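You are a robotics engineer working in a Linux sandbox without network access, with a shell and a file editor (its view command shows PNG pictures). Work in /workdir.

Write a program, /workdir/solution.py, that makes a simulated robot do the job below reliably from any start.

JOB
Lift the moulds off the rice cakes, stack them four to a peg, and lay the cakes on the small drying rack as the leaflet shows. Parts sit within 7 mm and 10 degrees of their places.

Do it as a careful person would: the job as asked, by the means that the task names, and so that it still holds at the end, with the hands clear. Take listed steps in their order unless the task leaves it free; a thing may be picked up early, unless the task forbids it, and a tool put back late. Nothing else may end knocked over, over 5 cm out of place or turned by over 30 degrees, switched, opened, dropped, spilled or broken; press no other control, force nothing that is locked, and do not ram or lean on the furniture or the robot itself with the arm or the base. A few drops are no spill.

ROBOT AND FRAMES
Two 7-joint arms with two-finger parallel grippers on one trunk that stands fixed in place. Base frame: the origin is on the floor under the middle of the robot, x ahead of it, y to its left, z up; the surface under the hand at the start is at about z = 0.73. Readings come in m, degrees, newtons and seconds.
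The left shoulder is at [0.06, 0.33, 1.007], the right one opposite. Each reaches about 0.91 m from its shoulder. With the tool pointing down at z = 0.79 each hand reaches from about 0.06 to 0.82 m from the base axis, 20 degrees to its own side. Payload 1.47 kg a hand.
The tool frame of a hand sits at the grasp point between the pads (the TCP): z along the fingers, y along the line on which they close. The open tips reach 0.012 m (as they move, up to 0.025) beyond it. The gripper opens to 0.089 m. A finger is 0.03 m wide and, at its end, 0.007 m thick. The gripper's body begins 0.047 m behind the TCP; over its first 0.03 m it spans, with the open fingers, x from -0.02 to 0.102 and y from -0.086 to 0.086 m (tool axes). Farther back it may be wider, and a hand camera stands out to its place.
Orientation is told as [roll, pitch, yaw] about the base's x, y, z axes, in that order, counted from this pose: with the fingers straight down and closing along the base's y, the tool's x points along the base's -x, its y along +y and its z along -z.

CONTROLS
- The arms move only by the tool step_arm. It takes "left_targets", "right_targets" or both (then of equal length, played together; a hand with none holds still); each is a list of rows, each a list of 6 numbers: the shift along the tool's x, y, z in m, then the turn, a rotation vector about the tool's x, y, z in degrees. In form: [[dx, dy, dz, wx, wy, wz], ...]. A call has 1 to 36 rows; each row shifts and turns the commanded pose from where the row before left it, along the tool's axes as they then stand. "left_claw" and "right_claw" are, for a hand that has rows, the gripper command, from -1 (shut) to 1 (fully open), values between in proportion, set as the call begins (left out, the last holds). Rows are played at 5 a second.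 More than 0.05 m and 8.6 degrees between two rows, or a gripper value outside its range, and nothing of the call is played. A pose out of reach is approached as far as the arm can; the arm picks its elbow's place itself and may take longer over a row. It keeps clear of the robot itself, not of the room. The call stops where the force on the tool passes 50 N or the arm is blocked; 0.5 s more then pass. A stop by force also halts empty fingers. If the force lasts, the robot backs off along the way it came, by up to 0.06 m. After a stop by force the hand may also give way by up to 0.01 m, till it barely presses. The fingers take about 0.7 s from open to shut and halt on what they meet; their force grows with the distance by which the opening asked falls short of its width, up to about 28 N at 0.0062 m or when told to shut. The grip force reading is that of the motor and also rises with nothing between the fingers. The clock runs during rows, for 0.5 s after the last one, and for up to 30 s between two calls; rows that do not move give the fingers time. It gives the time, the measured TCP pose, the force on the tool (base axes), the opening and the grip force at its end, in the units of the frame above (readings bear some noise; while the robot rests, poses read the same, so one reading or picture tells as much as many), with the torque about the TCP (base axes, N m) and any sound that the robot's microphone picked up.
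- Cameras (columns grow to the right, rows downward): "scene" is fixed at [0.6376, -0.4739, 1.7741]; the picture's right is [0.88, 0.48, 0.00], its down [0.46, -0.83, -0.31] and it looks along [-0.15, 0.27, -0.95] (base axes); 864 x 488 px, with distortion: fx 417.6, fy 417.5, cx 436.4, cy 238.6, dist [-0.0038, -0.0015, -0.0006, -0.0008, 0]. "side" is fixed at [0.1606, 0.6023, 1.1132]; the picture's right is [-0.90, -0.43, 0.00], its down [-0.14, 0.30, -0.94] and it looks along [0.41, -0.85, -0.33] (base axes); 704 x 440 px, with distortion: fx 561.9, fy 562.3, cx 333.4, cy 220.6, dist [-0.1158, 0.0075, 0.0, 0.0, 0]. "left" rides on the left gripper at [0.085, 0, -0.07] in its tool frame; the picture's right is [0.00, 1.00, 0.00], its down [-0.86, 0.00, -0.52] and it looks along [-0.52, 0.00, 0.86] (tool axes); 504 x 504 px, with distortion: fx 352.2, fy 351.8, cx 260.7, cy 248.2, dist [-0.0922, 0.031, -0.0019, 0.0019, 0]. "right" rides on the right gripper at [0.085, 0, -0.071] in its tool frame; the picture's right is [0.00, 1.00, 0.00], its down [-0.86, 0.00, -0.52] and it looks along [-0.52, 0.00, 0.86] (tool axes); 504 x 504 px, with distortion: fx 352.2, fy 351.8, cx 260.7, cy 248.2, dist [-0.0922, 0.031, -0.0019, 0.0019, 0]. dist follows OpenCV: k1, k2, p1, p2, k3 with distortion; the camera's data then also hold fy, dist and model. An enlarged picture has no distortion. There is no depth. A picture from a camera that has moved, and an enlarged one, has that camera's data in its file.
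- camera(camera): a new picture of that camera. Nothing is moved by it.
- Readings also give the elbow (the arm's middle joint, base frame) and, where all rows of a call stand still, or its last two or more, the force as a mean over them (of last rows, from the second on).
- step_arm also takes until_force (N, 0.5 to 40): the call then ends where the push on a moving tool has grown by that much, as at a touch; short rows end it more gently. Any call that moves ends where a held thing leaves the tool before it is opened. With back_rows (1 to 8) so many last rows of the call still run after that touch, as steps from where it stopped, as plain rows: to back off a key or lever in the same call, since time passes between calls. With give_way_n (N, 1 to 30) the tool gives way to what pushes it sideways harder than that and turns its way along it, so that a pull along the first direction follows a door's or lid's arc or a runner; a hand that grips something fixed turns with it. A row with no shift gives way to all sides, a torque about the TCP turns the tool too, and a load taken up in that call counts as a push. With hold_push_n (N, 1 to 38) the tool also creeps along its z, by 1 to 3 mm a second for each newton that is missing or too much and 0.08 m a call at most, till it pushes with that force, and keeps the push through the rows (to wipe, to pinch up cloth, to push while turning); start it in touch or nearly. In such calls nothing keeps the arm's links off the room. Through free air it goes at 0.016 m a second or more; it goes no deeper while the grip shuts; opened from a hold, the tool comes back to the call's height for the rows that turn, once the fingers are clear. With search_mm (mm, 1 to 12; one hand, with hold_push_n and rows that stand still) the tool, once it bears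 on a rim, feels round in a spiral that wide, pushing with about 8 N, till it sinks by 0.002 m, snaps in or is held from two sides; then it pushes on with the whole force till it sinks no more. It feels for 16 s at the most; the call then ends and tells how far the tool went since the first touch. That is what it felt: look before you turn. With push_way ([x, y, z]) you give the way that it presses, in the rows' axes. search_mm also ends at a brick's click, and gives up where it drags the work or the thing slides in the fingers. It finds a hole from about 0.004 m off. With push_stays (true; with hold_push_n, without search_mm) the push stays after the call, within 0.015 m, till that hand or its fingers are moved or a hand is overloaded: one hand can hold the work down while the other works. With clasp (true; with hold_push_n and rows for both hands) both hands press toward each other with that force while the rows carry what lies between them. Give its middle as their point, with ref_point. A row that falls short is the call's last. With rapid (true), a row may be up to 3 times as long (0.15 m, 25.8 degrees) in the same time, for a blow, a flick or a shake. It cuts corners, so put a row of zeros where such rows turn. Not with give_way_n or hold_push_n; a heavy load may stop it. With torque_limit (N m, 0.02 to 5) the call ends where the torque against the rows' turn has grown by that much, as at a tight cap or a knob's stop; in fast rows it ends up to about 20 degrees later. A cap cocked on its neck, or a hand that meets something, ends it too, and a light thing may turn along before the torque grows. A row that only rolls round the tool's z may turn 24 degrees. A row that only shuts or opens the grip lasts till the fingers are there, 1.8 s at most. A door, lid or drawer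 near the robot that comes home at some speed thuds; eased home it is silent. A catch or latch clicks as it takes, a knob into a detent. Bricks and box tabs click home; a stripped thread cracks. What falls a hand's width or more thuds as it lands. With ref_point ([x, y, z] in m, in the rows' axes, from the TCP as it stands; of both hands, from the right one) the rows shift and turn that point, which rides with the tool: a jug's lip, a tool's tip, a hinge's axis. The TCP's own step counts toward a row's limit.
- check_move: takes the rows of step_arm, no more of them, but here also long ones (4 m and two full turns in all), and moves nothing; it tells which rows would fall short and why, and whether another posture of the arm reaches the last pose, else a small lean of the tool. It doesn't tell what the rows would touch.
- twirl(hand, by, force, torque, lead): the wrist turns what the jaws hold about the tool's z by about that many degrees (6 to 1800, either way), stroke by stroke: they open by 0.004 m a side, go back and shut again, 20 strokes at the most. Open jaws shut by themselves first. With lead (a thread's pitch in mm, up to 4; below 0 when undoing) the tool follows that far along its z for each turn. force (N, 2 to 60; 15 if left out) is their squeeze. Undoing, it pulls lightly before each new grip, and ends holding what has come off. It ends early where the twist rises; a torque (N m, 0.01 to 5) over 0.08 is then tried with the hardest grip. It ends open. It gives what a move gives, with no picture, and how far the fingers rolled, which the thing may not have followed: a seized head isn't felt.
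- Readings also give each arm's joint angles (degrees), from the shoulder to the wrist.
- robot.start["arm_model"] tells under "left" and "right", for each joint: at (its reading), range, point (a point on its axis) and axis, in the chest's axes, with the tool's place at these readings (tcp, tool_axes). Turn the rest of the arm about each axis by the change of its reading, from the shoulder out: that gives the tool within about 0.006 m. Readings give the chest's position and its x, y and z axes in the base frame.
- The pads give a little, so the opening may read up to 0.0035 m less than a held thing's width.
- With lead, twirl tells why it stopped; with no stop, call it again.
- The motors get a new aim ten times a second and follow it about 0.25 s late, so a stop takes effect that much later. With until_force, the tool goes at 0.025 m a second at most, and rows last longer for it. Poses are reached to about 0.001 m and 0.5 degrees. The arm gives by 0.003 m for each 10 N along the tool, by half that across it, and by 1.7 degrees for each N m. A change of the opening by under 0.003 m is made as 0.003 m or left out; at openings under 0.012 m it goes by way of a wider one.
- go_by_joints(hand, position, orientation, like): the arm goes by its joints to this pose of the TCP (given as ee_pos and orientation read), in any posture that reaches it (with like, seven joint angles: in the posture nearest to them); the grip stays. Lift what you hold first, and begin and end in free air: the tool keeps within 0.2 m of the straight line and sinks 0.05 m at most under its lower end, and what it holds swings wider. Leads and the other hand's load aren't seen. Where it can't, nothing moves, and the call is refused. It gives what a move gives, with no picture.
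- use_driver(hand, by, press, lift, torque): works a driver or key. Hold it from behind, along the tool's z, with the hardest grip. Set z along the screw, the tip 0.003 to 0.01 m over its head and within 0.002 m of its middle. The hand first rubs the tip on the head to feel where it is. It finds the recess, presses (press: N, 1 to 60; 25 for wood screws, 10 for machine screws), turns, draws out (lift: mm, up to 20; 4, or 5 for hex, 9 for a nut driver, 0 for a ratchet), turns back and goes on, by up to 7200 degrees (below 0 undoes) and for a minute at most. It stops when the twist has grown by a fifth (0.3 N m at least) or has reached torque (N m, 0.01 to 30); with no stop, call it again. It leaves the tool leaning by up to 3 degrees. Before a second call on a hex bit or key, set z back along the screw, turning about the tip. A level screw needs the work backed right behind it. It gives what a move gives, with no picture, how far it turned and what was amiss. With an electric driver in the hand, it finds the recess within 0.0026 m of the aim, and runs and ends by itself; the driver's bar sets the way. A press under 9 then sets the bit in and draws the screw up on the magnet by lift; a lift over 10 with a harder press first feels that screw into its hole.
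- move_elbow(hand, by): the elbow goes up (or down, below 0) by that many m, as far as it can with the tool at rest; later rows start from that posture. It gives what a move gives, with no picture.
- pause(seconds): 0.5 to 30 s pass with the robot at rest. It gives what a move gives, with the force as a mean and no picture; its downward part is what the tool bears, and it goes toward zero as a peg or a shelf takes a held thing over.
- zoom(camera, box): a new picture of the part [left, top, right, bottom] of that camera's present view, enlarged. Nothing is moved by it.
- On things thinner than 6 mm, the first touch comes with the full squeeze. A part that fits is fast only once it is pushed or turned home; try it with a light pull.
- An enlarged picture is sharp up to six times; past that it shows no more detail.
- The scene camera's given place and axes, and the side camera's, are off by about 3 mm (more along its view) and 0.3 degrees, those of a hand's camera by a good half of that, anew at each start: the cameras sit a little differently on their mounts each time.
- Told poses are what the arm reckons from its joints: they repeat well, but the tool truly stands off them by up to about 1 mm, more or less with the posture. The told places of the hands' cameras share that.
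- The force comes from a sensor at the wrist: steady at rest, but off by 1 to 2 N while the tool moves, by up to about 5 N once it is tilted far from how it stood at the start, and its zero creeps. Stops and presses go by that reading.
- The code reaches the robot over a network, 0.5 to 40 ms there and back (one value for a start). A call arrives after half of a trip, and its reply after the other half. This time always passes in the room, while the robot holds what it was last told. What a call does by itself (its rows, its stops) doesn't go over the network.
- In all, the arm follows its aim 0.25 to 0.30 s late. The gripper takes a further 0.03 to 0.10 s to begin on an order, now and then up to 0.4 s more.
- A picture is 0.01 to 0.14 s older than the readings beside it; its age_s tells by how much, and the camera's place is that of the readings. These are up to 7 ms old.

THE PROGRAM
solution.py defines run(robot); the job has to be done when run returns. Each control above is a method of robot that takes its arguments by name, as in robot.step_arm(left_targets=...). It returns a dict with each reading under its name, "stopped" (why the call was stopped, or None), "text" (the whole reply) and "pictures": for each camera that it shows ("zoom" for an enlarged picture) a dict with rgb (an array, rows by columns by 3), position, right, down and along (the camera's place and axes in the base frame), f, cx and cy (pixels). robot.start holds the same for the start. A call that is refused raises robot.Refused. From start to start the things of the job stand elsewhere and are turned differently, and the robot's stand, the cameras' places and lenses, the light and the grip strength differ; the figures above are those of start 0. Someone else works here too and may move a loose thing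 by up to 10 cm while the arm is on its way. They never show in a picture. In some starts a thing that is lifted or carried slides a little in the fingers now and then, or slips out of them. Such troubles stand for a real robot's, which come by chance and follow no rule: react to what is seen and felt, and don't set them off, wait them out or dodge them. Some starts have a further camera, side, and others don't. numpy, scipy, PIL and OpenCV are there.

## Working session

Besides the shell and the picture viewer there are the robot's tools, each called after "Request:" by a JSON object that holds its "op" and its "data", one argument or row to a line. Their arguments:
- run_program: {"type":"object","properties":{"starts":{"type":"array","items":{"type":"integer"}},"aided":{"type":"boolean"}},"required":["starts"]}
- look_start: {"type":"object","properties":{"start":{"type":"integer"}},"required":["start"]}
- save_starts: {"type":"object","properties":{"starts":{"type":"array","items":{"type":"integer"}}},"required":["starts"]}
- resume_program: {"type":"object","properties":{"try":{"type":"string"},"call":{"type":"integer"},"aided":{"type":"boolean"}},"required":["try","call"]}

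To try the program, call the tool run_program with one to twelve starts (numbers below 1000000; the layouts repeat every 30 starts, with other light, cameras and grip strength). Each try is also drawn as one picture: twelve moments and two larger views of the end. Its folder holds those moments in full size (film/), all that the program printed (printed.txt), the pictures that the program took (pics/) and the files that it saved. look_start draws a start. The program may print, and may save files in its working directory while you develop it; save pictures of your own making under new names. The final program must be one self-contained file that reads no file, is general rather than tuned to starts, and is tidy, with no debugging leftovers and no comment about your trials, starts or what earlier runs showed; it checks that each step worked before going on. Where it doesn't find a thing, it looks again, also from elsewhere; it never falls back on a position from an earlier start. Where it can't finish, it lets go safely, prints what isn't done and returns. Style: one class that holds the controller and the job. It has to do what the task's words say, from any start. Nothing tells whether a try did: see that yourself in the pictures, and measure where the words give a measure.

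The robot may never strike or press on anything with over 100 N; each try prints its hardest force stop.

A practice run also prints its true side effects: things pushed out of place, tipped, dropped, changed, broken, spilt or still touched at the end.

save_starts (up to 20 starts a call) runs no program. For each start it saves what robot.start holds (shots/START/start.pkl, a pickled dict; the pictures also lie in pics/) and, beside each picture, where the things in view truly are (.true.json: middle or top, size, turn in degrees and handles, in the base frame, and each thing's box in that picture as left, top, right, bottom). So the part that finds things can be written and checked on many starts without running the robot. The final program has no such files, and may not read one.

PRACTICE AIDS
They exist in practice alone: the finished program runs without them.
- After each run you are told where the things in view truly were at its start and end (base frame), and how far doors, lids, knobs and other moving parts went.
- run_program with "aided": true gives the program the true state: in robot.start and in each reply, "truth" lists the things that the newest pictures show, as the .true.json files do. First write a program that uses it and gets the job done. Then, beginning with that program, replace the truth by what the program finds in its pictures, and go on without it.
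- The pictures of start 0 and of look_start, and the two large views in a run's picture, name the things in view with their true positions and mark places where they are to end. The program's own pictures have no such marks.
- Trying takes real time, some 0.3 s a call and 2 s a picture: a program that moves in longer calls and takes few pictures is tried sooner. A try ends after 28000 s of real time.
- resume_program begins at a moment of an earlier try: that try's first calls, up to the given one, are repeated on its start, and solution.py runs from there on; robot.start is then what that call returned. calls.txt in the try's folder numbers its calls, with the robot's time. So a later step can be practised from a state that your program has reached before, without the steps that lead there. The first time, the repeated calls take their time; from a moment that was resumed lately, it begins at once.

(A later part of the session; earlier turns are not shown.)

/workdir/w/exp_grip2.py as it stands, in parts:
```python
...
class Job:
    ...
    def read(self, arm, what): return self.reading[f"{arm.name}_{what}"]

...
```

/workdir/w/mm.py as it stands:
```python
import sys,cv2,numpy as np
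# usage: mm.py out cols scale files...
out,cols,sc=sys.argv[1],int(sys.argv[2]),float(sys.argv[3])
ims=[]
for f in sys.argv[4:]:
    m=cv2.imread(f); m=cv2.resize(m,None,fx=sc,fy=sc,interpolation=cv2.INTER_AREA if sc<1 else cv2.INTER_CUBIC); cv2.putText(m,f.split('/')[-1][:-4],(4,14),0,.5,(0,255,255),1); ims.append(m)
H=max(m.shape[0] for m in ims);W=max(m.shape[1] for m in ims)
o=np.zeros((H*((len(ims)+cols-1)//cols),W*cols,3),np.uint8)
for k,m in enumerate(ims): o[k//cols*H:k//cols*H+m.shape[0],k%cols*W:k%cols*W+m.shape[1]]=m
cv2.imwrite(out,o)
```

Request:
{"op": "run_program", "data": {
  "starts": [0,1,3,4,5,7],
  "aided": true
}}

```text
start 0: the program ran to its end; ended at 618 s after 613 calls; force stops 0; side effects: none; picture: runs/010_start0/film.png
truly, at the start (base frame, m): small drying rack middle [0.646, -0.18, 0.776], turned 90.0 degrees; white rice cake middle [0.477, 0.159, 0.742], turned -92.0 degrees; pink rice cake middle [0.474, 0.073, 0.742], turned -25.0 degrees; black rice cake middle [0.563, 0.156, 0.742], turned 42.0 degrees; deep ring mould middle [0.563, 0.156, 0.74], turned -92.0 degrees; white rice cake middle [0.56, 0.07, 0.742], turned 109.0 degrees; deep ring mould middle [0.56, 0.07, 0.74], turned -92.0 degrees; pink rice cake middle [0.649, 0.152, 0.742], turned 176.0 degrees; deep ring mould middle [0.649, 0.152, 0.74], turned -92.0 degrees; black rice cake middle [0.646, 0.067, 0.742], turned -117.0 degrees; deep ring mould middle [0.646, 0.067, 0.74], turned -92.0 degrees; pink rice cake middle [0.533, -0.43, 0.742], turned -55.0 degrees; white rice cake middle [0.522, -0.515, 0.742], turned 12.0 degrees; white rice cake middle [0.618, -0.441, 0.742], turned 79.0 degrees; deep ring mould middle [0.618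, -0.441, 0.74], turned -97.0 degrees; black rice cake middle [0.608, -0.526, 0.742], turned 146.0 degrees
truly, at the end (base frame, m): small drying rack middle [0.646, -0.18, 0.776], turned 90.0 degrees; white rice cake middle [0.477, 0.159, 0.742], turned -92.0 degrees; pink rice cake middle [0.474, 0.073, 0.742], turned -25.0 degrees; black rice cake middle [0.563, 0.156, 0.742], turned 42.0 degrees; deep ring mould middle [0.563, 0.156, 0.74], turned -92.0 degrees; white rice cake middle [0.56, 0.07, 0.742], turned 109.0 degrees; deep ring mould middle [0.56, 0.07, 0.74], turned -92.0 degrees; pink rice cake middle [0.649, 0.152, 0.742], turned 176.0 degrees; deep ring mould middle [0.649, 0.152, 0.74], turned -92.0 degrees; black rice cake middle [0.646, 0.067, 0.742], turned -117.0 degrees; deep ring mould middle [0.646, 0.067, 0.74], turned -92.0 degrees; pink rice cake middle [0.536, -0.424, 0.742], turned -56.0 degrees; white rice cake middle [0.523, -0.515, 0.742], turned 12.0 degrees; white rice cake middle [0.619, -0.441, 0.742], turned 79.0 degrees; deep ring mould middle [0.619, -0.441, 0.74], turned -97.0 degrees; black rice cake middle [0.608, -0.526, 0.742], turned 146.0 degrees
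0, 35.9, 52.3] el[0.2009, -0.433, 1.248] rel146  
  mv r t=606.1 rt=1.0 n=3 [  0.536   -0.424    0.7862 135.       0.    ] err [-0.8  0.3 -0.2] 0.1 F[0.2, 0.0, -0.4] w0.0659 g0.0 J[-47.7, 24.0, 36.9, 124.4, -22.9, 38.3, 50.1] el[0.1889, -0.425, 1.2571] rel146  
TRY 0.047 0.005 {'name': 'pink rice cake', 'centre': [0.536, -0.424, 0.742], 'size': [0.05, 0.05, 0.018], 'yaw': -56.0, 'tilt': 0, 'foot_top_z': [0.733, 0.751]}
  mv r t=607.3 rt=1.0 n=3 [  0.536   -0.424    0.7862 135.       0.    ] err [-0.7  0.4 -0.3] 0.2 F[0.2, 0.0, -0.5] w0.0659 g0.1 J[-47.7, 24.1, 36.8, 124.3, -22.9, 38.3, 50.1] el[0.19, -0.4259, 1.2569] rel146  
  mv r t=609.0 rt=1.5 n=6 [  0.536   -0.424    0.7642 135.       0.    ] err [ 0.   0.2 -0.3] 0.2 F[0.2, 0.1, 0.0] w0.0659 g0.2 J[-45.6, 27.1, 34.3, 124.2, -25.7, 35.7, 52.0] el[0.202, -0.4319, 1.248] rel146  
  mv r t=610.0 rt=1.6 n=1 [  0.536   -0.424    0.7642 135.       0.    ] err [-0.1  0.2 -0.3] 0.2 F[0.3, 0.0, -0.1] w0.0472 g0.0 J[-45.6, 27.1, 34.3, 124.2, -25.7, 35.7, 52.0] el[0.202, -0.4319, 1.248] rel146  
   pause 611.0 0.0472 0.0 [0.2, 0.0, -0.1]
   pause 612.0 0.0472 0.2 [0.1, 0.0, -0.1]
AIR
  mv r t=613.2 rt=1.0 n=3 [  0.536   -0.424    0.7722 135.       0.    ] err [-0.1  0.  -0.1] 0.3 F[0.1, -0.2, -0.3] w0.0472 g0.1 J[-46.2, 26.0, 35.0, 124.2, -24.5, 36.6, 51.2] el[0.1968, -0.43, 1.2521] rel146  
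  mv r t=614.4 rt=1.0 n=3 [  0.536   -0.42     0.7722 135.       0.    ] err [0.1 0.  0.1] 0.2 F[0.1, 0.1, -0.3] w0.0472 g0.0 J[-45.8, 25.9, 35.1, 124.3, -24.5, 36.6, 51.6] el[0.1981, -0.4279, 1.252] rel146  
DROP {'name': 'pink rice cake', 'centre': [0.536, -0.424, 0.742], 'size': [0.05, 0.05, 0.018], 'yaw': -56.0, 'tilt': 0, 'foot_top_z': [0.733, 0.751]}
END {'name': 'pink rice cake', 'centre': [0.536, -0.424, 0.742], 'size': [0.05, 0.05, 0.018], 'yaw': -56.0, 'tilt': 0, 'foot_top_z': [0.733, 0.751]}
  mv r t=615.6 rt=1.3 n=3 [  0.536   -0.424    0.7652 135.       0.    ] err [ 0.1 -0.1 -0.1] 0.2 F[0.2, 0.3, -0.3] w0.0472 g0.0 J[-45.5, 26.9, 34.1, 124.2, -25.3, 35.8, 51.7] el[0.2011, -0.4323, 1.2492] rel146  
  mv r t=616.6 rt=0.9 n=1 [  0.536   -0.424    0.7652 135.       0.    ] err [ 0.1 -0.1 -0.1] 0.2 F[0.3, 0.2, -0.4] w0.0659 g0.0 J[-45.5, 26.9, 34.1, 124.2, -25.3, 35.8, 51.7] el[0.2011, -0.4323, 1.2492] rel146  
  mv r t=617.7 rt=1.2 n=3 [  0.536   -0.424    0.7862 135.       0.    ] err [0.  0.5 0.2] 0.2 F[0.2, 0.0, -0.1] w0.0659 g0.0 J[-46.9, 23.9, 36.1, 124.2, -22.3, 38.3, 49.7] el[0.1901, -0.4239, 1.258] rel146

start 1: the program ran to its end; ended at 572 s after 549 calls; force stops 0; side effects: none; picture: runs/010_start1/film.png
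truly, at the start (base frame, m): small drying rack middle [0.487, -0.229, 0.776], turned -79.0 degrees; white rice cake middle [0.352, 0.151, 0.742], turned -78.0 degrees; pink rice cake middle [0.37, 0.067, 0.742], turned -11.0 degrees; black rice cake middle [0.436, 0.169, 0.742], turned 56.0 degrees; deep ring mould middle [0.436, 0.169, 0.74], turned -78.0 degrees; white rice cake middle [0.454, 0.085, 0.742], turned 123.0 degrees; deep ring mould middle [0.454, 0.085, 0.74], turned -78.0 degrees; pink rice cake middle [0.52, 0.187, 0.742], turned -170.0 degrees; deep ring mould middle [0.52, 0.187, 0.74], turned -78.0 degrees; black rice cake middle [0.538, 0.103, 0.742], turned -103.0 degrees; deep ring mould middle [0.538, 0.103, 0.74], turned -78.0 degrees; pink rice cake middle [0.361, -0.526, 0.742], turned -50.0 degrees; white rice cake middle [0.357, -0.612, 0.742], turned 17.0 degrees; white rice cake middle [0.447, -0.53, 0.742], turned 84.0 degrees; deep ring mould middle [0.447, -0.53, 0.74], turned -92.0 degrees; black rice cake middle [0.443, -0.616, 0.742], turned 151.0 degrees
truly, at the end (base frame, m): small drying rack middle [0.487, -0.229, 0.776], turned -79.0 degrees; white rice cake middle [0.352, 0.151, 0.742], turned -78.0 degrees; pink rice cake middle [0.37, 0.067, 0.742], turned -11.0 degrees; black rice cake middle [0.436, 0.169, 0.742], turned 56.0 degrees; deep ring mould middle [0.436, 0.169, 0.74], turned -78.0 degrees; white rice cake middle [0.454, 0.085, 0.742], turned 123.0 degrees; deep ring mould middle [0.454, 0.085, 0.74], turned -78.0 degrees; pink rice cake middle [0.52, 0.187, 0.742], turned -170.0 degrees; deep ring mould middle [0.52, 0.187, 0.74], turned -78.0 degrees; black rice cake middle [0.538, 0.103, 0.742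], turned -103.0 degrees; deep ring mould middle [0.538, 0.103, 0.74], turned -78.0 degrees; pink rice cake middle [0.345, -0.533, 0.742], turned -56.0 degrees; white rice cake middle [0.356, -0.615, 0.742], turned 17.0 degrees; white rice cake middle [0.445, -0.532, 0.742], turned 84.0 degrees; deep ring mould middle [0.445, -0.532, 0.74], turned -92.0 degrees; black rice cake middle [0.442, -0.617, 0.742], turned 151.0 degrees
 0.345  -0.534   0.768 135.      0.   ] err [ 0.9 -0.4  0.3] 0.3 F[0.2, 0.2, -0.2] w0.0423 g2.7 J[-26.5, 2.7, -8.9, 153.6, 1.4, 23.7, 8.5] el[0.1152, -0.367, 1.2968] rel171  
  mv r t=560.8 rt=1.7 n=3 [  0.345  -0.53    0.768 135.      0.   ] err [ 0.5  0.  -0.1] 0.3 F[-0.1, -0.1, -0.1] w0.0423 g2.9 J[-26.2, 2.3, -8.7, 154.1, 1.3, 23.5, 9.1] el[0.114, -0.3649, 1.298] rel170  
  mv r t=562.0 rt=1.5 n=3 [  0.345  -0.534   0.768 135.      0.   ] err [ 0.7 -0.4  0.1] 0.3 F[0.2, -0.1, -0.1] w0.0423 g2.8 J[-26.5, 2.7, -8.9, 153.6, 1.5, 23.6, 8.5] el[0.1151, -0.367, 1.2971] rel171  
  mv r t=563.1 rt=1.5 n=3 [  0.345  -0.53    0.768 135.      0.   ] err [ 0.6 -0.8 -0. ] 0.3 F[-0.2, -0.3, -0.2] w0.0423 g3.4 J[-26.2, 2.4, -8.8, 154.0, 1.3, 23.5, 9.0] el[0.114, -0.366, 1.2979] rel170  
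  mv r t=564.3 rt=1.5 n=3 [  0.345  -0.534   0.768 135.      0.   ] err [ 0.5 -0.3 -0. ] 0.3 F[0.2, -0.1, 0.0] w0.0423 g3.2 J[-26.5, 2.7, -8.9, 153.6, 1.5, 23.6, 8.5] el[0.1149, -0.3668, 1.297] rel171  
  mv r t=565.5 rt=1.4 n=3 [  0.345  -0.53    0.768 135.      0.   ] err [ 0.5 -0.7 -0. ] 0.3 F[0.2, 0.2, 0.0] w0.0423 g4.0 J[-26.2, 2.4, -8.8, 154.0, 1.3, 23.5, 9.0] el[0.114, -0.366, 1.298] rel170  
  mv r t=566.7 rt=1.5 n=3 [  0.345  -0.534   0.768 135.      0.   ] err [ 0.8 -0.3 -0.1] 0.3 F[0.2, 0.3, -0.2] w0.0423 g2.6 J[-26.4, 2.8, -9.0, 153.6, 1.5, 23.6, 8.5] el[0.1149, -0.367, 1.297] rel171  
  mv r t=567.9 rt=1.2 n=3 [  0.345  -0.53    0.768 135.      0.   ] err [ 0.8 -0.8  0.6] 0.3 F[0.2, 0.0, -0.1] w0.0421 g2.8 J[-26.2, 2.3, -8.8, 154.0, 1.3, 23.7, 9.1] el[0.1131, -0.3649, 1.298] rel170  
END {'name': 'pink rice cake', 'centre': [0.345, -0.53, 0.747], 'size': [0.05, 0.05, 0.018], 'yaw': -56.0, 'tilt': 0, 'foot_top_z': [0.738, 0.756]}
  mv r t=569.1 rt=1.9 n=3 [  0.345  -0.534   0.761 135.      0.   ] err [0.9 0.1 2.2] 0.3 F[0.2, -0.3, 0.2] w0.0423 g3.3 J[-26.4, 3.7, -8.9, 153.6, 1.9, 22.6, 8.2] el[0.12, -0.3689, 1.296] rel171 stopped in row 3 (right hand): the force on the tool changed by as much as was asked; the commanded pose now lies on the row's line, as far along as the tool got 
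  mv r t=570.5 rt=2.0 n=1 [  0.3459  -0.5339   0.7632 134.8      0.1   ] err [0. 0. 0.] 0.2 F[0.0, 0.0, 0.1] w0.066 g0.2 J[-26.4, 3.7, -8.9, 153.6, 1.9, 22.6, 8.2] el[0.12, -0.3689, 1.296] rel170  
  mv r t=571.7 rt=1.0 n=3 [  0.345  -0.534   0.782 135.      0.   ] err [0.  0.3 0.1] 0.3 F[0.4, 0.3, 0.1] w0.066 g0.1 J[-26.4, -0.3, -9.2, 153.6, 0.3, 26.5, 9.4] el[0.1019, -0.3599, 1.2999] rel171

start 3: the program ran to its end; ended at 456 s after 405 calls; force stops 0; side effects: none; picture: runs/010_start3/film.png
truly, at the start (base frame, m): small drying rack middle [0.589, -0.227, 0.776], turned -95.0 degrees; white rice cake middle [0.426, 0.126, 0.742], turned -91.0 degrees; pink rice cake middle [0.424, 0.04, 0.742], turned -24.0 degrees; black rice cake middle [0.511, 0.125, 0.742], turned 43.0 degrees; deep ring mould middle [0.511, 0.125, 0.74], turned -91.0 degrees; white rice cake middle [0.51, 0.039, 0.742], turned 110.0 degrees; deep ring mould middle [0.51, 0.039, 0.74], turned -91.0 degrees; pink rice cake middle [0.597, 0.124, 0.742], turned 177.0 degrees; deep ring mould middle [0.597, 0.124, 0.74], turned -91.0 degrees; black rice cake middle [0.596, 0.038, 0.742], turned -116.0 degrees; deep ring mould middle [0.596, 0.038, 0.74], turned -91.0 degrees; pink rice cake middle [0.465, -0.519, 0.742], turned -39.0 degrees; white rice cake middle [0.479, -0.604, 0.742], turned 28.0 degrees; white rice cake middle [0.55, -0.506, 0.742], turned 95.0 degrees; deep ring mould middle [0.55, -0.506, 0.74], turned -81.0 degrees; black rice cake middle [0.564, -0.59, 0.742], turned 162.0 degrees
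truly, at the end (base frame, m): small drying rack middle [0.589, -0.227, 0.776], turned -95.0 degrees; white rice cake middle [0.426, 0.126, 0.742], turned -91.0 degrees; pink rice cake middle [0.424, 0.04, 0.742], turned -24.0 degrees; black rice cake middle [0.511, 0.125, 0.742], turned 43.0 degrees; deep ring mould middle [0.511, 0.125, 0.74], turned -91.0 degrees; white rice cake middle [0.51, 0.039, 0.742], turned 110.0 degrees; deep ring mould middle [0.51, 0.039, 0.74], turned -91.0 degrees; pink rice cake middle [0.597, 0.124, 0.742], turned 177.0 degrees; deep ring mould middle [0.597, 0.124, 0.74], turned -91.0 degrees; black rice cake middle [0.596, 0.038, 0.742], turned -116.0 degrees; deep ring mould middle [0.596, 0.038, 0.74], turned -91.0 degrees; pink rice cake middle [0.465, -0.519, 0.742], turned -39.0 degrees; white rice cake middle [0.48, -0.605, 0.742], turned 34.0 degrees; white rice cake middle [0.55, -0.506, 0.742], turned 95.0 degrees; deep ring mould middle [0.55, -0.506, 0.74], turned -81.0 degrees; black rice cake middle [0.564, -0.59, 0.742], turned 162.0 degrees
rel168  
  mv r t=444.5 rt=2.0 n=3 [  0.48    -0.605    0.7657 135.       0.    ] err [ 0.   0.1 -1. ] 0.2 F[0.1, -0.3, -0.7] w0.0468 g0.2 J[-62.6, 28.4, 29.8, 120.3, -23.1, 37.0, 28.0] el[0.1661, -0.4767, 1.2429] rel168  
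  mv r t=445.7 rt=2.0 n=3 [  0.48    -0.601    0.7657 135.       0.    ] err [ 0.5 -0.1 -0.8] 0.1 F[0.2, -0.5, -0.7] w0.0468 g1.0 J[-62.4, 28.1, 29.9, 120.7, -23.0, 36.8, 28.4] el[0.1658, -0.476, 1.244] rel168  
  mv r t=446.9 rt=2.1 n=3 [  0.48    -0.605    0.7657 135.       0.    ] err [ 0.   0.1 -0.2] 0.2 F[0.1, -0.4, -0.7] w0.0468 g0.5 J[-62.6, 28.3, 29.8, 120.3, -22.9, 37.1, 27.9] el[0.1659, -0.4771, 1.2429] rel168  
  mv r t=448.1 rt=1.7 n=3 [  0.48    -0.601    0.7657 135.       0.    ] err [ 0.3 -0.3 -0.3] 0.1 F[0.1, -0.5, -0.8] w0.0468 g0.6 J[-62.3, 28.0, 29.8, 120.7, -22.9, 36.8, 28.3] el[0.166, -0.475, 1.2439] rel168  
  mv r t=449.3 rt=1.9 n=3 [  0.48    -0.605    0.7657 135.       0.    ] err [-0.1  0.  -0.4] 0.2 F[0.2, -0.3, -0.8] w0.0468 g0.5 J[-62.5, 28.3, 29.6, 120.3, -22.9, 37.0, 27.9] el[0.1659, -0.4769, 1.243] rel168  
  mv r t=450.5 rt=2.0 n=3 [  0.48    -0.601    0.7657 135.       0.    ] err [ 0.3 -0.1 -0.5] 0.1 F[0.0, -0.4, -0.8] w0.0468 g0.2 J[-62.2, 28.1, 29.7, 120.7, -22.8, 36.8, 28.3] el[0.166, -0.4751, 1.2439] rel168  
  mv r t=451.8 rt=1.9 n=3 [  0.48    -0.605    0.7657 135.       0.    ] err [ 0.  -0.1 -0.8] 0.2 F[0.1, -0.4, -0.8] w0.0468 g0.4 J[-62.4, 28.3, 29.5, 120.3, -22.8, 37.0, 27.8] el[0.1659, -0.477, 1.243] rel168  
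  mv r t=452.9 rt=1.9 n=3 [  0.48    -0.601    0.7657 135.       0.    ] err [ 0.4 -0.3 -0.7] 0.1 F[0.1, -0.6, -0.8] w0.0468 g0.6 J[-62.1, 28.0, 29.6, 120.7, -22.8, 36.8, 28.2] el[0.166, -0.4751, 1.244] rel168  
END {'name': 'white rice cake', 'centre': [0.48, -0.601, 0.749], 'size': [0.05, 0.05, 0.018], 'yaw': 34.0, 'tilt': 0, 'foot_top_z': [0.741, 0.758]}
  mv r t=454.2 rt=2.0 n=3 [  0.48    -0.605    0.7587 135.       0.    ] err [ 0.5 -0.2 -0.8] 0.2 F[0.1, -0.4, -0.6] w0.0468 g0.2 J[-61.8, 29.3, 28.8, 120.2, -23.5, 36.2, 28.3] el[0.1689, -0.4799, 1.2401] rel168  
  mv r t=455.2 rt=1.8 n=1 [  0.48    -0.605    0.7587 135.       0.    ] err [ 0.4 -0.3 -0.8] 0.1 F[0.0, -0.5, -0.5] w0.0656 g0.0 J[-61.8, 29.3, 28.8, 120.2, -23.5, 36.1, 28.3] el[0.1689, -0.4799, 1.2401] rel168  
  mv r t=456.4 rt=1.5 n=3 [  0.48    -0.605    0.7797 135.       0.    ] err [ 0.3  0.  -0.9] 0.2 F[0.1, -0.5, -0.7] w0.0656 g0.0 J[-64.5, 26.9, 32.0, 120.2, -22.4, 38.9, 27.6] el[0.159, -0.4739, 1.2481] rel168

start 4: the program ran to its end; ended at 519 s after 495 calls; force stops 0; side effects: none; picture: runs/010_start4/film.png
truly, at the start (base frame, m): small drying rack middle [0.375, -0.232, 0.776], turned 96.0 degrees; white rice cake middle [0.298, 0.157, 0.742], turned -87.0 degrees; pink rice cake middle [0.303, 0.071, 0.742], turned -20.0 degrees; black rice cake middle [0.384, 0.162, 0.742], turned 47.0 degrees; deep ring mould middle [0.384, 0.162, 0.74], turned -87.0 degrees; white rice cake middle [0.389, 0.076, 0.742], turned 114.0 degrees; deep ring mould middle [0.389, 0.076, 0.74], turned -87.0 degrees; pink rice cake middle [0.47, 0.167, 0.742], turned -179.0 degrees; deep ring mould middle [0.47, 0.167, 0.74], turned -87.0 degrees; black rice cake middle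 [0.475, 0.081, 0.742], turned -112.0 degrees; deep ring mould middle [0.475, 0.081, 0.74], turned -87.0 degrees; pink rice cake middle [0.299, -0.496, 0.742], turned -47.0 degrees; white rice cake middle [0.3, -0.582, 0.742], turned 20.0 degrees; white rice cake middle [0.385, -0.495, 0.742], turned 87.0 degrees; deep ring mould middle [0.385, -0.495, 0.74], turned -89.0 degrees; black rice cake middle [0.386, -0.581, 0.742], turned 154.0 degrees
truly, at the end (base frame, m): small drying rack middle [0.375, -0.232, 0.776], turned 96.0 degrees; white rice cake middle [0.298, 0.157, 0.742], turned -87.0 degrees; pink rice cake middle [0.303, 0.071, 0.742], turned -20.0 degrees; black rice cake middle [0.384, 0.162, 0.742], turned 47.0 degrees; deep ring mould middle [0.384, 0.162, 0.74], turned -87.0 degrees; white rice cake middle [0.389, 0.076, 0.742], turned 114.0 degrees; deep ring mould middle [0.389, 0.076, 0.74], turned -87.0 degrees; pink rice cake middle [0.47, 0.167, 0.742], turned -179.0 degrees; deep ring mould middle [0.47, 0.167, 0.74], turned -87.0 degrees; black rice cake middle [0.475, 0.081, 0.742], turned -112.0 degrees; deep ring mould middle [0.475, 0.081, 0.74], turned -87.0 degrees; pink rice cake middle [0.301, -0.498, 0.742], turned -47.0 degrees; white rice cake middle [0.311, -0.57, 0.742], turned 11.0 degrees; white rice cake middle [0.387, -0.496, 0.742], turned 87.0 degrees; deep ring mould middle [0.387, -0.496, 0.74], turned -89.0 degrees; black rice cake middle [0.388, -0.582, 0.742], turned 154.0 degrees
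-6.7, 154.9, 0.2, 24.4, 1.8] el[0.101, -0.368, 1.2991] rel178  
  mv r t=507.2 rt=1.2 n=3 [  0.311   -0.57     0.7728 135.       0.    ] err [-0.2  0.3  0.3] 0.2 F[-1.0, -1.3, 0.0] w0.0435 g1.2 J[-36.7, 1.1, -6.9, 154.4, 0.3, 24.5, 1.3] el[0.1019, -0.3701, 1.299] rel179  
  mv r t=508.3 rt=1.4 n=3 [  0.311   -0.566    0.7728 135.       0.    ] err [-0.2  0.2  0. ] 0.2 F[-1.1, -1.2, -0.1] w0.0435 g2.0 J[-36.5, 0.7, -6.7, 154.9, 0.2, 24.4, 1.9] el[0.101, -0.3679, 1.2989] rel178  
  mv r t=509.5 rt=1.4 n=3 [  0.311   -0.57     0.7728 135.       0.    ] err [-0.3  0.8 -0.4] 0.2 F[-0.8, -1.0, 0.3] w0.0435 g1.4 J[-36.7, 1.1, -6.9, 154.4, 0.3, 24.5, 1.3] el[0.103, -0.3698, 1.2989] rel179  
  mv r t=510.7 rt=1.4 n=3 [  0.311   -0.566    0.7728 135.       0.    ] err [ 0.1  0.1 -0.1] 0.2 F[-0.6, -0.8, 0.3] w0.0435 g2.1 J[-36.4, 0.8, -6.7, 154.9, 0.2, 24.3, 1.8] el[0.101, -0.3681, 1.299] rel178  
  mv r t=511.8 rt=1.5 n=3 [  0.311   -0.57     0.7728 135.       0.    ] err [-0.2  0.1 -0.4] 0.2 F[-0.8, -1.1, 0.1] w0.0435 g2.1 J[-36.7, 1.2, -7.0, 154.3, 0.4, 24.4, 1.2] el[0.103, -0.3699, 1.299] rel179  
  mv r t=513.0 rt=1.6 n=3 [  0.311   -0.566    0.7728 135.       0.    ] err [ 0.4  0.7 -0.5] 0.2 F[-0.8, -1.5, 0.0] w0.0435 g1.8 J[-36.4, 0.8, -6.7, 154.9, 0.2, 24.3, 1.9] el[0.101, -0.3679, 1.2991] rel178  
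  mv r t=514.1 rt=1.3 n=3 [  0.311   -0.57     0.7728 135.       0.    ] err [ 0.1  0.  -0.6] 0.2 F[-0.9, -1.0, 0.3] w0.0435 g1.6 J[-36.6, 1.3, -7.0, 154.3, 0.4, 24.4, 1.2] el[0.103, -0.3699, 1.299] rel179  
  mv r t=515.3 rt=1.2 n=3 [  0.311   -0.566    0.7728 135.       0.    ] err [ 0.4  0.3 -0.4] 0.2 F[-0.8, -1.6, 0.2] w0.0435 g2.1 J[-36.3, 0.8, -6.8, 154.8, 0.2, 24.3, 1.9] el[0.1019, -0.368, 1.2992] rel178  
END {'name': 'white rice cake', 'centre': [0.311, -0.566, 0.749], 'size': [0.05, 0.05, 0.018], 'yaw': 11.0, 'tilt': 0, 'foot_top_z': [0.74, 0.758]}
  mv r t=516.5 rt=1.5 n=3 [  0.311   -0.57     0.7658 135.       0.    ] err [0.3 0.3 0.1] 0.2 F[-0.7, -1.4, 0.0] w0.0435 g1.8 J[-36.5, 2.6, -7.0, 154.4, 0.8, 23.0, 1.0] el[0.109, -0.3741, 1.297] rel179  
  mv r t=517.5 rt=1.1 n=1 [  0.311   -0.57     0.7658 135.       0.    ] err [0.3 0.3 0. ] 0.2 F[-0.9, -1.2, 0.1] w0.0655 g0.1 J[-36.5, 2.6, -7.0, 154.4, 0.8, 23.0, 1.0] el[0.109, -0.3741, 1.297] rel179  
  mv r t=518.6 rt=1.0 n=3 [  0.311   -0.57     0.7868 135.       0.    ] err [0.  0.5 0. ] 0.2 F[-0.8, -1.2, 0.2] w0.0655 g0.1 J[-36.5, -1.7, -7.2, 154.2, -0.5, 27.5, 1.9] el[0.091, -0.3611, 1.3011] rel179

start 5: the program ran to its end; ended at 540 s after 534 calls; force stops 0; side effects: none; picture: runs/010_start5/film.png
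truly, at the start (base frame, m): small drying rack middle [0.456, -0.126, 0.776], turned -99.0 degrees; white rice cake middle [0.451, 0.261, 0.742], turned -100.0 degrees; pink rice cake middle [0.436, 0.176, 0.742], turned -33.0 degrees; black rice cake middle [0.536, 0.246, 0.742], turned 34.0 degrees; deep ring mould middle [0.536, 0.246, 0.74], turned -100.0 degrees; white rice cake middle [0.521, 0.161, 0.742], turned 101.0 degrees; deep ring mould middle [0.521, 0.161, 0.74], turned -100.0 degrees; pink rice cake middle [0.62, 0.231, 0.742], turned 168.0 degrees; deep ring mould middle [0.62, 0.231, 0.74], turned -100.0 degrees; black rice cake middle [0.606, 0.147, 0.742], turned -125.0 degrees; deep ring mould middle [0.606, 0.147, 0.74], turned -100.0 degrees; pink rice cake middle [0.394, -0.402, 0.742], turned -57.0 degrees; white rice cake middle [0.381, -0.487, 0.742], turned 10.0 degrees; white rice cake middle [0.479, -0.416, 0.742], turned 77.0 degrees; deep ring mould middle [0.479, -0.416, 0.74], turned -99.0 degrees; black rice cake middle [0.465, -0.5, 0.742], turned 144.0 degrees
truly, at the end (base frame, m): small drying rack middle [0.456, -0.126, 0.776], turned -99.0 degrees; white rice cake middle [0.451, 0.261, 0.742], turned -100.0 degrees; pink rice cake middle [0.436, 0.176, 0.742], turned -33.0 degrees; black rice cake middle [0.536, 0.246, 0.742], turned 34.0 degrees; deep ring mould middle [0.536, 0.246, 0.74], turned -100.0 degrees; white rice cake middle [0.521, 0.161, 0.742], turned 101.0 degrees; deep ring mould middle [0.521, 0.161, 0.74], turned -100.0 degrees; pink rice cake middle [0.62, 0.231, 0.742], turned 168.0 degrees; deep ring mould middle [0.62, 0.231, 0.74], turned -100.0 degrees; black rice cake middle [0.606, 0.147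, 0.742], turned -125.0 degrees; deep ring mould middle [0.606, 0.147, 0.74], turned -100.0 degrees; pink rice cake middle [0.392, -0.408, 0.742], turned -56.0 degrees; white rice cake middle [0.381, -0.487, 0.742], turned 10.0 degrees; white rice cake middle [0.48, -0.416, 0.742], turned 77.0 degrees; deep ring mould middle [0.48, -0.416, 0.74], turned -99.0 degrees; black rice cake middle [0.466, -0.501, 0.742], turned 144.0 degrees
 1.8, 4.4, 155.4, -0.4, 23.0, 32.0] el[0.1201, -0.345, 1.2981] rel148  
  mv r t=528.3 rt=1.0 n=3 [  0.392   -0.408    0.7862 135.       0.    ] err [-0.5  0.1  0.6] 0.1 F[-0.5, 0.1, 0.1] w0.0663 g0.1 J[-17.5, -2.8, 4.4, 155.4, 0.4, 27.4, 31.4] el[0.0979, -0.3382, 1.3021] rel148  
TRY 0.047 0.005 {'name': 'pink rice cake', 'centre': [0.392, -0.408, 0.742], 'size': [0.05, 0.05, 0.018], 'yaw': -56.0, 'tilt': 0, 'foot_top_z': [0.733, 0.751]}
  mv r t=529.5 rt=0.9 n=3 [  0.392   -0.408    0.7862 135.       0.    ] err [-0.5  0.1  0.3] 0.1 F[-0.5, 0.1, 0.1] w0.0663 g0.1 J[-17.5, -2.7, 4.4, 155.3, 0.4, 27.4, 31.4] el[0.0979, -0.3382, 1.3021] rel148  
  mv r t=531.2 rt=1.5 n=6 [  0.392   -0.408    0.7642 135.       0.    ] err [-0.4  0.  -0.2] 0.2 F[-0.4, 0.1, 0.2] w0.0663 g0.1 J[-17.5, 1.9, 4.2, 155.6, -0.5, 22.6, 32.0] el[0.121, -0.345, 1.298] rel148  
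  mv r t=532.2 rt=0.8 n=1 [  0.392   -0.408    0.7642 135.       0.    ] err [-0.4  0.  -0.1] 0.2 F[-0.5, 0.1, 0.3] w0.0471 g0.1 J[-17.6, 1.9, 4.2, 155.6, -0.5, 22.6, 32.0] el[0.12, -0.345, 1.2979] rel148  
   pause 533.2 0.0471 0.1 [-0.4, 0.1, 0.2]
   pause 534.2 0.0471 0.0 [-0.4, 0.1, 0.3]
AIR
  mv r t=535.4 rt=0.9 n=3 [  0.392   -0.408    0.7722 135.       0.    ] err [-0.1 -0.2 -0.3] 0.1 F[-0.3, 0.1, 0.0] w0.0471 g0.0 J[-17.5, 0.3, 4.3, 155.5, -0.2, 24.3, 31.8] el[0.113, -0.3431, 1.3001] rel148  
  mv r t=536.5 rt=0.9 n=3 [  0.392   -0.404    0.7722 135.       0.    ] err [-0.8 -0.7 -0.4] 0.2 F[-0.2, 0.0, 0.2] w0.0471 g0.1 J[-17.2, 0.2, 4.5, 155.7, -0.1, 24.2, 32.4] el[0.1119, -0.3419, 1.3] rel148  
DROP {'name': 'pink rice cake', 'centre': [0.392, -0.408, 0.742], 'size': [0.05, 0.05, 0.018], 'yaw': -56.0, 'tilt': 0, 'foot_top_z': [0.733, 0.751]}
END {'name': 'pink rice cake', 'centre': [0.392, -0.408, 0.742], 'size': [0.05, 0.05, 0.018], 'yaw': -56.0, 'tilt': 0, 'foot_top_z': [0.733, 0.751]}
  mv r t=537.7 rt=1.0 n=3 [  0.392   -0.408    0.7652 135.       0.    ] err [ 0.  -0.3  0.5] 0.2 F[-0.3, 0.1, 0.3] w0.0471 g0.0 J[-17.5, 1.7, 4.2, 155.5, -0.4, 22.9, 32.0] el[0.1189, -0.3449, 1.2983] rel148  
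  mv r t=538.6 rt=0.6 n=1 [  0.392   -0.408    0.7652 135.       0.    ] err [-0.1 -0.3  0.5] 0.2 F[-0.3, 0.1, 0.2] w0.0663 g0.1 J[-17.5, 1.7, 4.2, 155.5, -0.4, 22.9, 32.0] el[0.1189, -0.3449, 1.2983] rel148  
  mv r t=539.8 rt=1.0 n=3 [  0.392   -0.408    0.7862 135.       0.    ] err [-0.1 -0.4  0.7] 0.1 F[-0.6, 0.1, 0.2] w0.0663 g0.0 J[-17.4, -2.7, 4.2, 155.3, 0.3, 27.5, 31.4] el[0.098, -0.338, 1.3022] rel148

start 7: the program ran to its end; ended at 461 s after 415 calls; force stops 0; side effects: none; picture: runs/010_start7/film.png
truly, at the start (base frame, m): small drying rack middle [0.558, -0.186, 0.776], turned -172.0 degrees; white rice cake middle [0.558, 0.232, 0.742], turned -93.0 degrees; pink rice cake middle [0.553, 0.146, 0.742], turned -26.0 degrees; black rice cake middle [0.644, 0.227, 0.742], turned 41.0 degrees; deep ring mould middle [0.644, 0.227, 0.74], turned -93.0 degrees; white rice cake middle [0.639, 0.141, 0.742], turned 108.0 degrees; deep ring mould middle [0.639, 0.141, 0.74], turned -93.0 degrees; pink rice cake middle [0.73, 0.222, 0.742], turned 175.0 degrees; deep ring mould middle [0.73, 0.222, 0.74], turned -93.0 degrees; black rice cake middle [0.725, 0.136, 0.742], turned -118.0 degrees; deep ring mould middle [0.725, 0.136, 0.74], turned -93.0 degrees; pink rice cake middle [0.476, -0.453, 0.742], turned -47.0 degrees; white rice cake middle [0.477, -0.539, 0.742], turned 20.0 degrees; white rice cake middle [0.562, -0.452, 0.742], turned 87.0 degrees; deep ring mould middle [0.562, -0.452, 0.74], turned -89.0 degrees; black rice cake middle [0.563, -0.538, 0.742], turned 154.0 degrees
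truly, at the end (base frame, m): small drying rack middle [0.558, -0.186, 0.776], turned -172.0 degrees; white rice cake middle [0.558, 0.232, 0.742], turned -93.0 degrees; pink rice cake middle [0.553, 0.146, 0.742], turned -26.0 degrees; black rice cake middle [0.644, 0.227, 0.742], turned 41.0 degrees; deep ring mould middle [0.644, 0.227, 0.74], turned -93.0 degrees; white rice cake middle [0.639, 0.141, 0.742], turned 108.0 degrees; deep ring mould middle [0.639, 0.141, 0.74], turned -93.0 degrees; pink rice cake middle [0.73, 0.222, 0.742], turned 175.0 degrees; deep ring mould middle [0.73, 0.222, 0.74], turned -93.0 degrees; black rice cake middle [0.725, 0.136, 0.742], turned -118.0 degrees; deep ring mould middle [0.725, 0.136, 0.74], turned -93.0 degrees; pink rice cake middle [0.476, -0.453, 0.742], turned -47.0 degrees; white rice cake middle [0.496, -0.511, 0.742], turned 11.0 degrees; white rice cake middle [0.562, -0.452, 0.742], turned 87.0 degrees; deep ring mould middle [0.562, -0.452, 0.74], turned -89.0 degrees; black rice cake middle [0.563, -0.538, 0.742], turned 154.0 degrees
2641] rel157  
  mv r t=449.6 rt=1.7 n=3 [  0.495   -0.511    0.7665 135.       0.    ] err [ 0.2 -0.4  0.3] 0.2 F[-0.3, -0.3, 0.2] w0.0428 g3.0 J[-39.8, 20.9, 16.8, 128.2, -10.8, 32.0, 30.1] el[0.186, -0.4151, 1.2631] rel158  
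  mv r t=450.8 rt=1.6 n=3 [  0.495   -0.507    0.7665 135.       0.    ] err [ 0.1  0.1 -0.2] 0.2 F[-0.2, -0.2, 0.4] w0.0428 g2.6 J[-39.5, 20.7, 16.8, 128.7, -10.9, 31.8, 30.6] el[0.1859, -0.4141, 1.263] rel157  
  mv r t=451.9 rt=1.7 n=3 [  0.495   -0.511    0.7665 135.       0.    ] err [-0.5  0.1 -0.1] 0.2 F[-0.1, -0.1, 0.2] w0.0428 g2.8 J[-39.8, 20.8, 16.7, 128.4, -10.8, 31.9, 30.1] el[0.1859, -0.4151, 1.2632] rel158  
  mv r t=453.1 rt=2.0 n=3 [  0.495   -0.507    0.7665 135.       0.    ] err [0.1 0.  0.1] 0.2 F[-0.3, -0.1, 0.1] w0.0428 g2.4 J[-39.4, 20.7, 16.8, 128.6, -10.8, 31.8, 30.5] el[0.1861, -0.4139, 1.263] rel157  
  mv r t=454.3 rt=1.9 n=3 [  0.495   -0.511    0.7665 135.       0.    ] err [-0.3  0.1 -0.1] 0.2 F[-0.1, 0.1, 0.3] w0.0428 g2.8 J[-39.7, 20.9, 16.6, 128.3, -10.8, 31.9, 30.0] el[0.1859, -0.4149, 1.2631] rel158  
  mv r t=455.5 rt=1.8 n=3 [  0.495   -0.507    0.7665 135.       0.    ] err [ 0.2  0.2 -0.2] 0.2 F[-0.4, -0.2, 0.2] w0.0428 g2.9 J[-39.3, 20.7, 16.7, 128.6, -10.8, 31.8, 30.5] el[0.1858, -0.4141, 1.2631] rel157  
  mv r t=456.7 rt=1.9 n=3 [  0.495   -0.511    0.7665 135.       0.    ] err [ 0.5 -0.2 -0.2] 0.2 F[-0.3, -0.1, 0.2] w0.0428 g3.5 J[-39.6, 21.0, 16.6, 128.2, -10.7, 32.0, 30.0] el[0.187, -0.415, 1.2629] rel158  
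  mv r t=457.9 rt=1.7 n=3 [  0.495   -0.507    0.7665 135.       0.    ] err [ 0.3  0.7 -0.2] 0.2 F[-0.1, -0.3, 0.2] w0.0428 g2.8 J[-39.2, 20.7, 16.6, 128.7, -10.8, 31.8, 30.6] el[0.1862, -0.414, 1.263] rel157  
END {'name': 'white rice cake', 'centre': [0.495, -0.507, 0.749], 'size': [0.05, 0.05, 0.018], 'yaw': 11.0, 'tilt': 0, 'foot_top_z': [0.74, 0.758]}
  mv r t=459.1 rt=1.9 n=3 [  0.495   -0.511    0.7595 135.       0.    ] err [ 0.3  0.1 -0.1] 0.2 F[-0.3, 0.1, 0.3] w0.0428 g3.3 J[-39.2, 21.9, 16.1, 128.2, -11.2, 31.0, 30.4] el[0.1899, -0.4179, 1.2601] rel158  
  mv r t=460.1 rt=1.7 n=1 [  0.495   -0.511    0.7595 135.       0.    ] err [ 0.3  0.1 -0. ] 0.2 F[-0.3, 0.1, 0.5] w0.0664 g0.1 J[-39.2, 21.9, 16.1, 128.2, -11.2, 31.0, 30.4] el[0.1899, -0.4179, 1.2601] rel158  
  mv r t=461.3 rt=1.6 n=3 [  0.495   -0.511    0.7805 135.       0.    ] err [-0.3  0.3 -0.3] 0.2 F[-0.3, 0.1, 0.0] w0.0664 g0.1 J[-39.8, 18.9, 17.0, 128.3, -9.4, 33.8, 29.2] el[0.179, -0.409, 1.2679] rel158
```

```bash
cd /workdir; python3 - <<'E'
import re,collections,numpy as np
T=collections.defaultdict(list)
for s in (0,1,3,4,5,7):
    L=open(f'runs/010_start{s}/printed.txt').read().split('\n')
    for l in L:
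        if l.startswith('TRY'):
            w,d=map(float,l.split()[1:3]); cur=dict(s=s,yaw=re.search(r"'yaw': ([-\d.]+)",l).group(1),r=[],stop=0,drop=0,air=False,on=True); T[w,d].append(cur)
        elif not T: continue
        elif l.startswith('AIR'): cur['air']=True
        elif l.startswith('DROP'): cur['drop']=1
        elif l.startswith('END'): cur['on']=False; cur['z']=l[l.find("'tilt'")+8:].replace("'foot_top_z': ","")
        elif cur['on']:
            m=re.search(r"n=(\d+).* w([\d.]+) g([\d.-]+) J",l)
            if m and float(m.group(2))<0.06: cur['r'].append((float(m.group(2))*1000,float(m.group(3)))); cur['stop']+='left the tool' in l
            if 'pause' in l: cur['r'].append((float(l.split()[2])*1000,float(l.split()[3])))
for k in sorted(T):
    out=[]
    for s in (0,1,3,4,5,7):
        c=[x for x in T[k] if x['s']==s]; r=np.array(sum((x['r'] for x in c),[])); m=np.median(r,0)
        an=((abs(r[:,0]-m[0])>1.1)|(r[:,1]>m[1]+2.5)).sum()
        out.append(f"{m[0]:.1f}/{m[1]:.1f} a{an} s{sum(x['stop'] for x in c)} D{sum(x['drop'] for x in c)}")
    print(k,' | '.join(out))
for s in (0,1,3,4,5,7): print(s,collections.Counter(x['yaw'] for k in T for x in T[k] if x['s']==s))
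for k in [(0.045,0),(0.043,0)]:
  for x in T[k][:9]: print(k,x['s'],x['yaw'],x['drop'],' '.join(f'{a:.1f}/{b}' for a,b in x['r'])[:200])
E
```

```text
(0.041, -0.0015) 41.2/2.7 a1 s1 D0 | 42.3/3.3 a0 s0 D0 | 42.4/4.0 a0 s0 D0 | 42.9/3.4 a0 s0 D0 | 40.3/4.6 a0 s0 D0 | 42.8/3.0 a0 s0 D0
(0.041, 0.0) 41.6/1.9 a1 s1 D0 | 42.3/3.0 a0 s0 D0 | 42.4/3.3 a0 s0 D0 | 42.0/4.0 a0 s0 D0 | 42.5/3.2 a0 s0 D0 | 42.4/2.9 a0 s0 D0
(0.041, 0.005) 40.5/4.3 a1 s0 D0 | 43.0/4.2 a23 s8 D8 | 42.0/3.0 a0 s0 D0 | 42.3/5.0 a30 s8 D8 | 41.5/2.0 a14 s4 D4 | 42.4/3.4 a0 s0 D0
(0.043, -0.0015) 43.3/1.3 a0 s0 D0 | 44.4/2.2 a1 s0 D0 | 43.6/2.4 a0 s0 D0 | 44.1/2.6 a0 s0 D0 | 43.7/1.9 a0 s1 D0 | 44.0/2.3 a0 s0 D0
(0.043, 0.0) 42.0/2.2 a0 s0 D0 | 43.9/2.1 a0 s0 D0 | 43.6/2.0 a0 s0 D0 | 43.5/2.7 a0 s0 D0 | 41.5/3.0 a0 s0 D0 | 43.6/2.2 a0 s0 D0
(0.043, 0.005) 43.3/2.0 a0 s0 D0 | 43.7/2.2 a15 s4 D4 | 43.6/2.3 a0 s0 D0 | 43.5/1.9 a0 s0 D0 | 41.8/1.8 a0 s0 D0 | 43.6/1.8 a0 s0 D0
(0.045, -0.0015) 45.6/1.3 a0 s0 D0 | 45.3/1.2 a0 s0 D0 | 44.8/1.6 a0 s0 D0 | 45.5/1.3 a1 s0 D0 | 45.3/1.1 a1 s1 D0 | 45.2/1.4 a0 s0 D0
(0.045, 0.0) 45.2/1.1 a0 s0 D0 | 45.5/1.0 a0 s0 D0 | 45.6/1.1 a0 s0 D0 | 45.5/1.5 a0 s0 D0 | 45.6/1.0 a0 s0 D0 | 45.2/1.6 a0 s0 D0
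(0.045, 0.005) 45.6/1.1 a0 s1 D0 | 45.5/1.3 a0 s2 D2 | 45.6/1.4 a0 s0 D0 | 45.2/1.4 a0 s1 D1 | 45.3/1.0 a0 s0 D2 | 45.2/1.2 a0 s1 D1
(0.047, -0.0015) 47.2/0.0 a0 s0 D8 | 46.7/0.9 a0 s0 D0 | 46.8/0.6 a0 s0 D0 | 47.3/0.9 a1 s1 D0 | 47.7/0.6 a0 s0 D0 | 47.2/0.7 a0 s0 D0
(0.047, 0.0) 47.2/0.1 a0 s0 D7 | 47.1/1.1 a0 s0 D0 | 47.2/1.0 a0 s0 D0 | 47.3/0.9 a0 s0 D0 | 46.8/1.1 a0 s0 D0 | 46.8/0.8 a0 s1 D0
(0.047, 0.005) 47.2/0.0 a0 s0 D8 | 47.1/0.6 a0 s0 D1 | 46.8/0.8 a0 s0 D0 | 46.7/0.8 a0 s1 D1 | 47.1/0.1 a0 s0 D8 | 47.2/1.1 a0 s1 D0
0 Counter({'-56.0': 23, '-57.0': 9, '-55.0': 1})
1 Counter({'-56.0': 19, '-51.0': 2, '-52.0': 1, '-53.0': 1, '-54.0': 1, '-55.0': 1, '-50.0': 1})
3 Counter({'34.0': 5, '33.0': 2, '32.0': 2, '28.0': 1, '31.0': 1, '29.0': 1})
4 Counter({'11.0': 9, '19.0': 4, '18.0': 3, '17.0': 2, '16.0': 1, '13.0': 1, '20.0': 1})
5 Counter({'-56.0': 22, '-57.0': 3})
7 Counter({'11.0': 5, '17.0': 2, '18.0': 2, '14.0': 1, '19.0': 1, '12.0': 1, '13.0': 1})
(0.045, 0) 0 -56.0 0 45.2/1.0 45.2/1.0 45.2/0.9 45.2/1.1 45.2/1.2 45.2/0.8 45.2/1.3 45.2/0.7 45.2/1.0 45.2/1.3 45.2/1.1 45.2/1.3 45.2/0.4 45.2/1.5 45.2/1.1 45.2/1.0 45.2/1.4 45.2/1.1 45.2/1.5 45.2/0.9 45.2/1.0 45.2/1.0 45
(0.045, 0) 1 -56.0 0 45.5/1.0 45.5/1.4 45.5/1.5 45.5/1.0 45.5/1.3 45.5/0.9 45.5/1.1 45.5/0.9 45.5/1.0 45.5/0.7 45.5/1.1 45.5/1.0 45.5/1.0 45.5/0.4 45.5/1.0 45.5/0.9 45.5/1.4 45.5/1.0 45.5/0.9 45.5/0.9 45.5/0.8 45.5/1.2 45
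(0.045, 0) 3 33.0 0 45.6/1.1 45.6/1.3 45.6/1.4 45.6/1.9 45.6/0.7 45.6/1.0 45.6/1.4 45.6/1.6 45.6/1.4 45.6/0.9 45.6/1.3 45.6/1.3 45.6/0.3 45.6/1.0 45.6/1.0 45.6/1.0 45.6/1.1 45.6/1.5 45.6/1.4 45.6/0.7 45.6/1.3 45.6/1.2 45
(0.045, 0) 4 20.0 0 45.5/1.5 45.5/1.5 45.5/1.7 45.5/1.9 45.5/1.2 45.5/1.9 45.5/1.2 45.5/1.7 45.5/1.4 45.5/1.2 45.5/1.5 45.5/1.6 45.5/0.9 45.5/1.5 45.5/1.6 45.5/1.4 45.5/2.0 45.5/1.3 45.5/1.6 45.5/1.4 45.5/1.6 45.5/1.0 45
(0.045, 0) 5 -56.0 0 45.3/1.7 45.3/1.2 45.6/1.6 45.6/2.2 45.6/1.6 45.3/1.1 45.6/1.1 45.6/1.2 45.3/1.3 45.6/0.9 45.6/0.5 45.3/0.8 45.6/1.4 45.3/0.7 45.3/0.7 45.6/1.4 45.3/0.7 45.3/1.4 45.6/0.5 45.3/0.8 45.6/1.2 45.6/0.8 45
(0.045, 0) 7 18.0 0 46.0/1.0 45.6/1.5 45.6/1.7 45.2/1.1 45.2/1.5 45.2/1.6 45.2/1.8 45.2/1.9 45.6/1.5 45.2/1.9 45.6/2.2 45.2/1.5 45.2/1.2 45.2/2.1 45.2/2.1 45.6/2.1 45.2/1.6 45.2/2.6 45.6/1.9 45.2/1.9 45.2/1.4 45.6/1.3 45
(0.043, 0) 0 -56.0 0 42.0/3.3 42.0/2.3 42.0/1.8 42.0/1.8 42.0/1.4 42.0/1.8 42.0/2.0 42.0/2.2 42.0/1.7 42.0/2.1 42.0/2.7 42.0/2.2 42.0/2.2 42.0/2.3 42.0/2.2 42.0/2.2 42.0/1.6 42.0/1.9 42.0/1.6 42.0/2.5 42.0/2.3 42.0/2.4 42
(0.043, 0) 1 -56.0 0 43.9/2.7 43.9/2.2 43.9/1.7 43.9/2.4 43.9/2.1 43.9/2.5 43.9/2.1 43.9/2.0 43.9/1.5 43.9/1.9 43.9/1.4 43.9/1.5 43.9/1.8 43.9/1.7 43.9/2.3 43.9/1.9 43.9/2.3 43.9/2.1 43.9/1.6 43.9/2.3 43.9/2.2 43.9/2.2 43
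(0.043, 0) 3 34.0 0 44.0/2.3 43.6/1.8 43.6/2.0 43.6/1.8 43.6/2.1 43.6/1.9 43.6/2.1 43.6/1.7 43.6/2.1 43.6/1.4 43.6/2.1 43.6/1.9 43.6/2.4 43.6/1.6 43.6/2.1 43.6/1.9 43.6/1.7 43.6/2.5 43.6/2.2 43.6/2.0 43.6/2.2 43.6/2.3 43
(0.043, 0) 4 17.0 0 43.5/2.8 44.1/2.9 44.1/2.5 43.5/2.4 43.5/2.8 43.5/3.1 43.5/2.2 43.5/2.7 43.5/3.0 43.5/2.8 43.5/2.6 43.5/2.2 43.5/3.2 43.5/2.2 43.5/2.9 43.5/2.3 43.5/2.7 43.5/2.8 43.5/2.5 43.5/1.7 43.5/2.8 43.5/2.7 43
(0.043, 0) 5 -56.0 0 41.5/3.4 41.5/3.4 41.5/3.5 41.5/3.3 41.5/3.3 41.5/2.9 41.5/3.6 41.5/3.0 41.5/2.8 41.5/2.3 41.5/2.9 41.5/2.9 41.5/2.7 41.5/2.3 41.5/2.9 41.5/3.2 41.5/3.0 41.5/2.4 41.5/2.7 41.5/2.9 41.5/2.5 41.5/3.0 41
(0.043, 0) 7 12.0 0 43.6/2.9 43.6/2.2 43.6/1.9 43.6/2.3 43.6/2.2 43.6/1.8 43.6/1.9 43.6/2.6 43.6/1.7 43.6/2.5 43.6/2.0 43.6/2.7 43.6/2.4 43.6/2.0 43.6/2.3 43.6/2.5 43.6/1.9 43.6/2.7 43.6/2.5 43.6/2.0 43.6/1.9 43.6/1.8 43
```

```bash
cd /workdir; python3 w/mm.py w/a.png 6 0.62 runs/008_start2/00[1-7]_*.png runs/008_start2/0{18,19,20,21,22,43,45,47,60,61,62,95,96,97}_*.png runs/008_start2/10[789]_*.png runs/008_start2/11*.png 2>&1 | tail -1; ls runs/008_start2/*.png | tail -3
```

```text
runs/008_start2/107_after.png
runs/008_start2/108_rack.png
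runs/008_start2/film.png
```

```bash
cd /workdir; python3 w/mm.py w/a.png 6 0.62 runs/008_start2/00[1-7]_*.png runs/008_start2/0{18,19,20,21,22,43,45,47,60,61,62,95,96,97}_*.png runs/008_start2/10[678]_*.png
```

```text
(no output)
```

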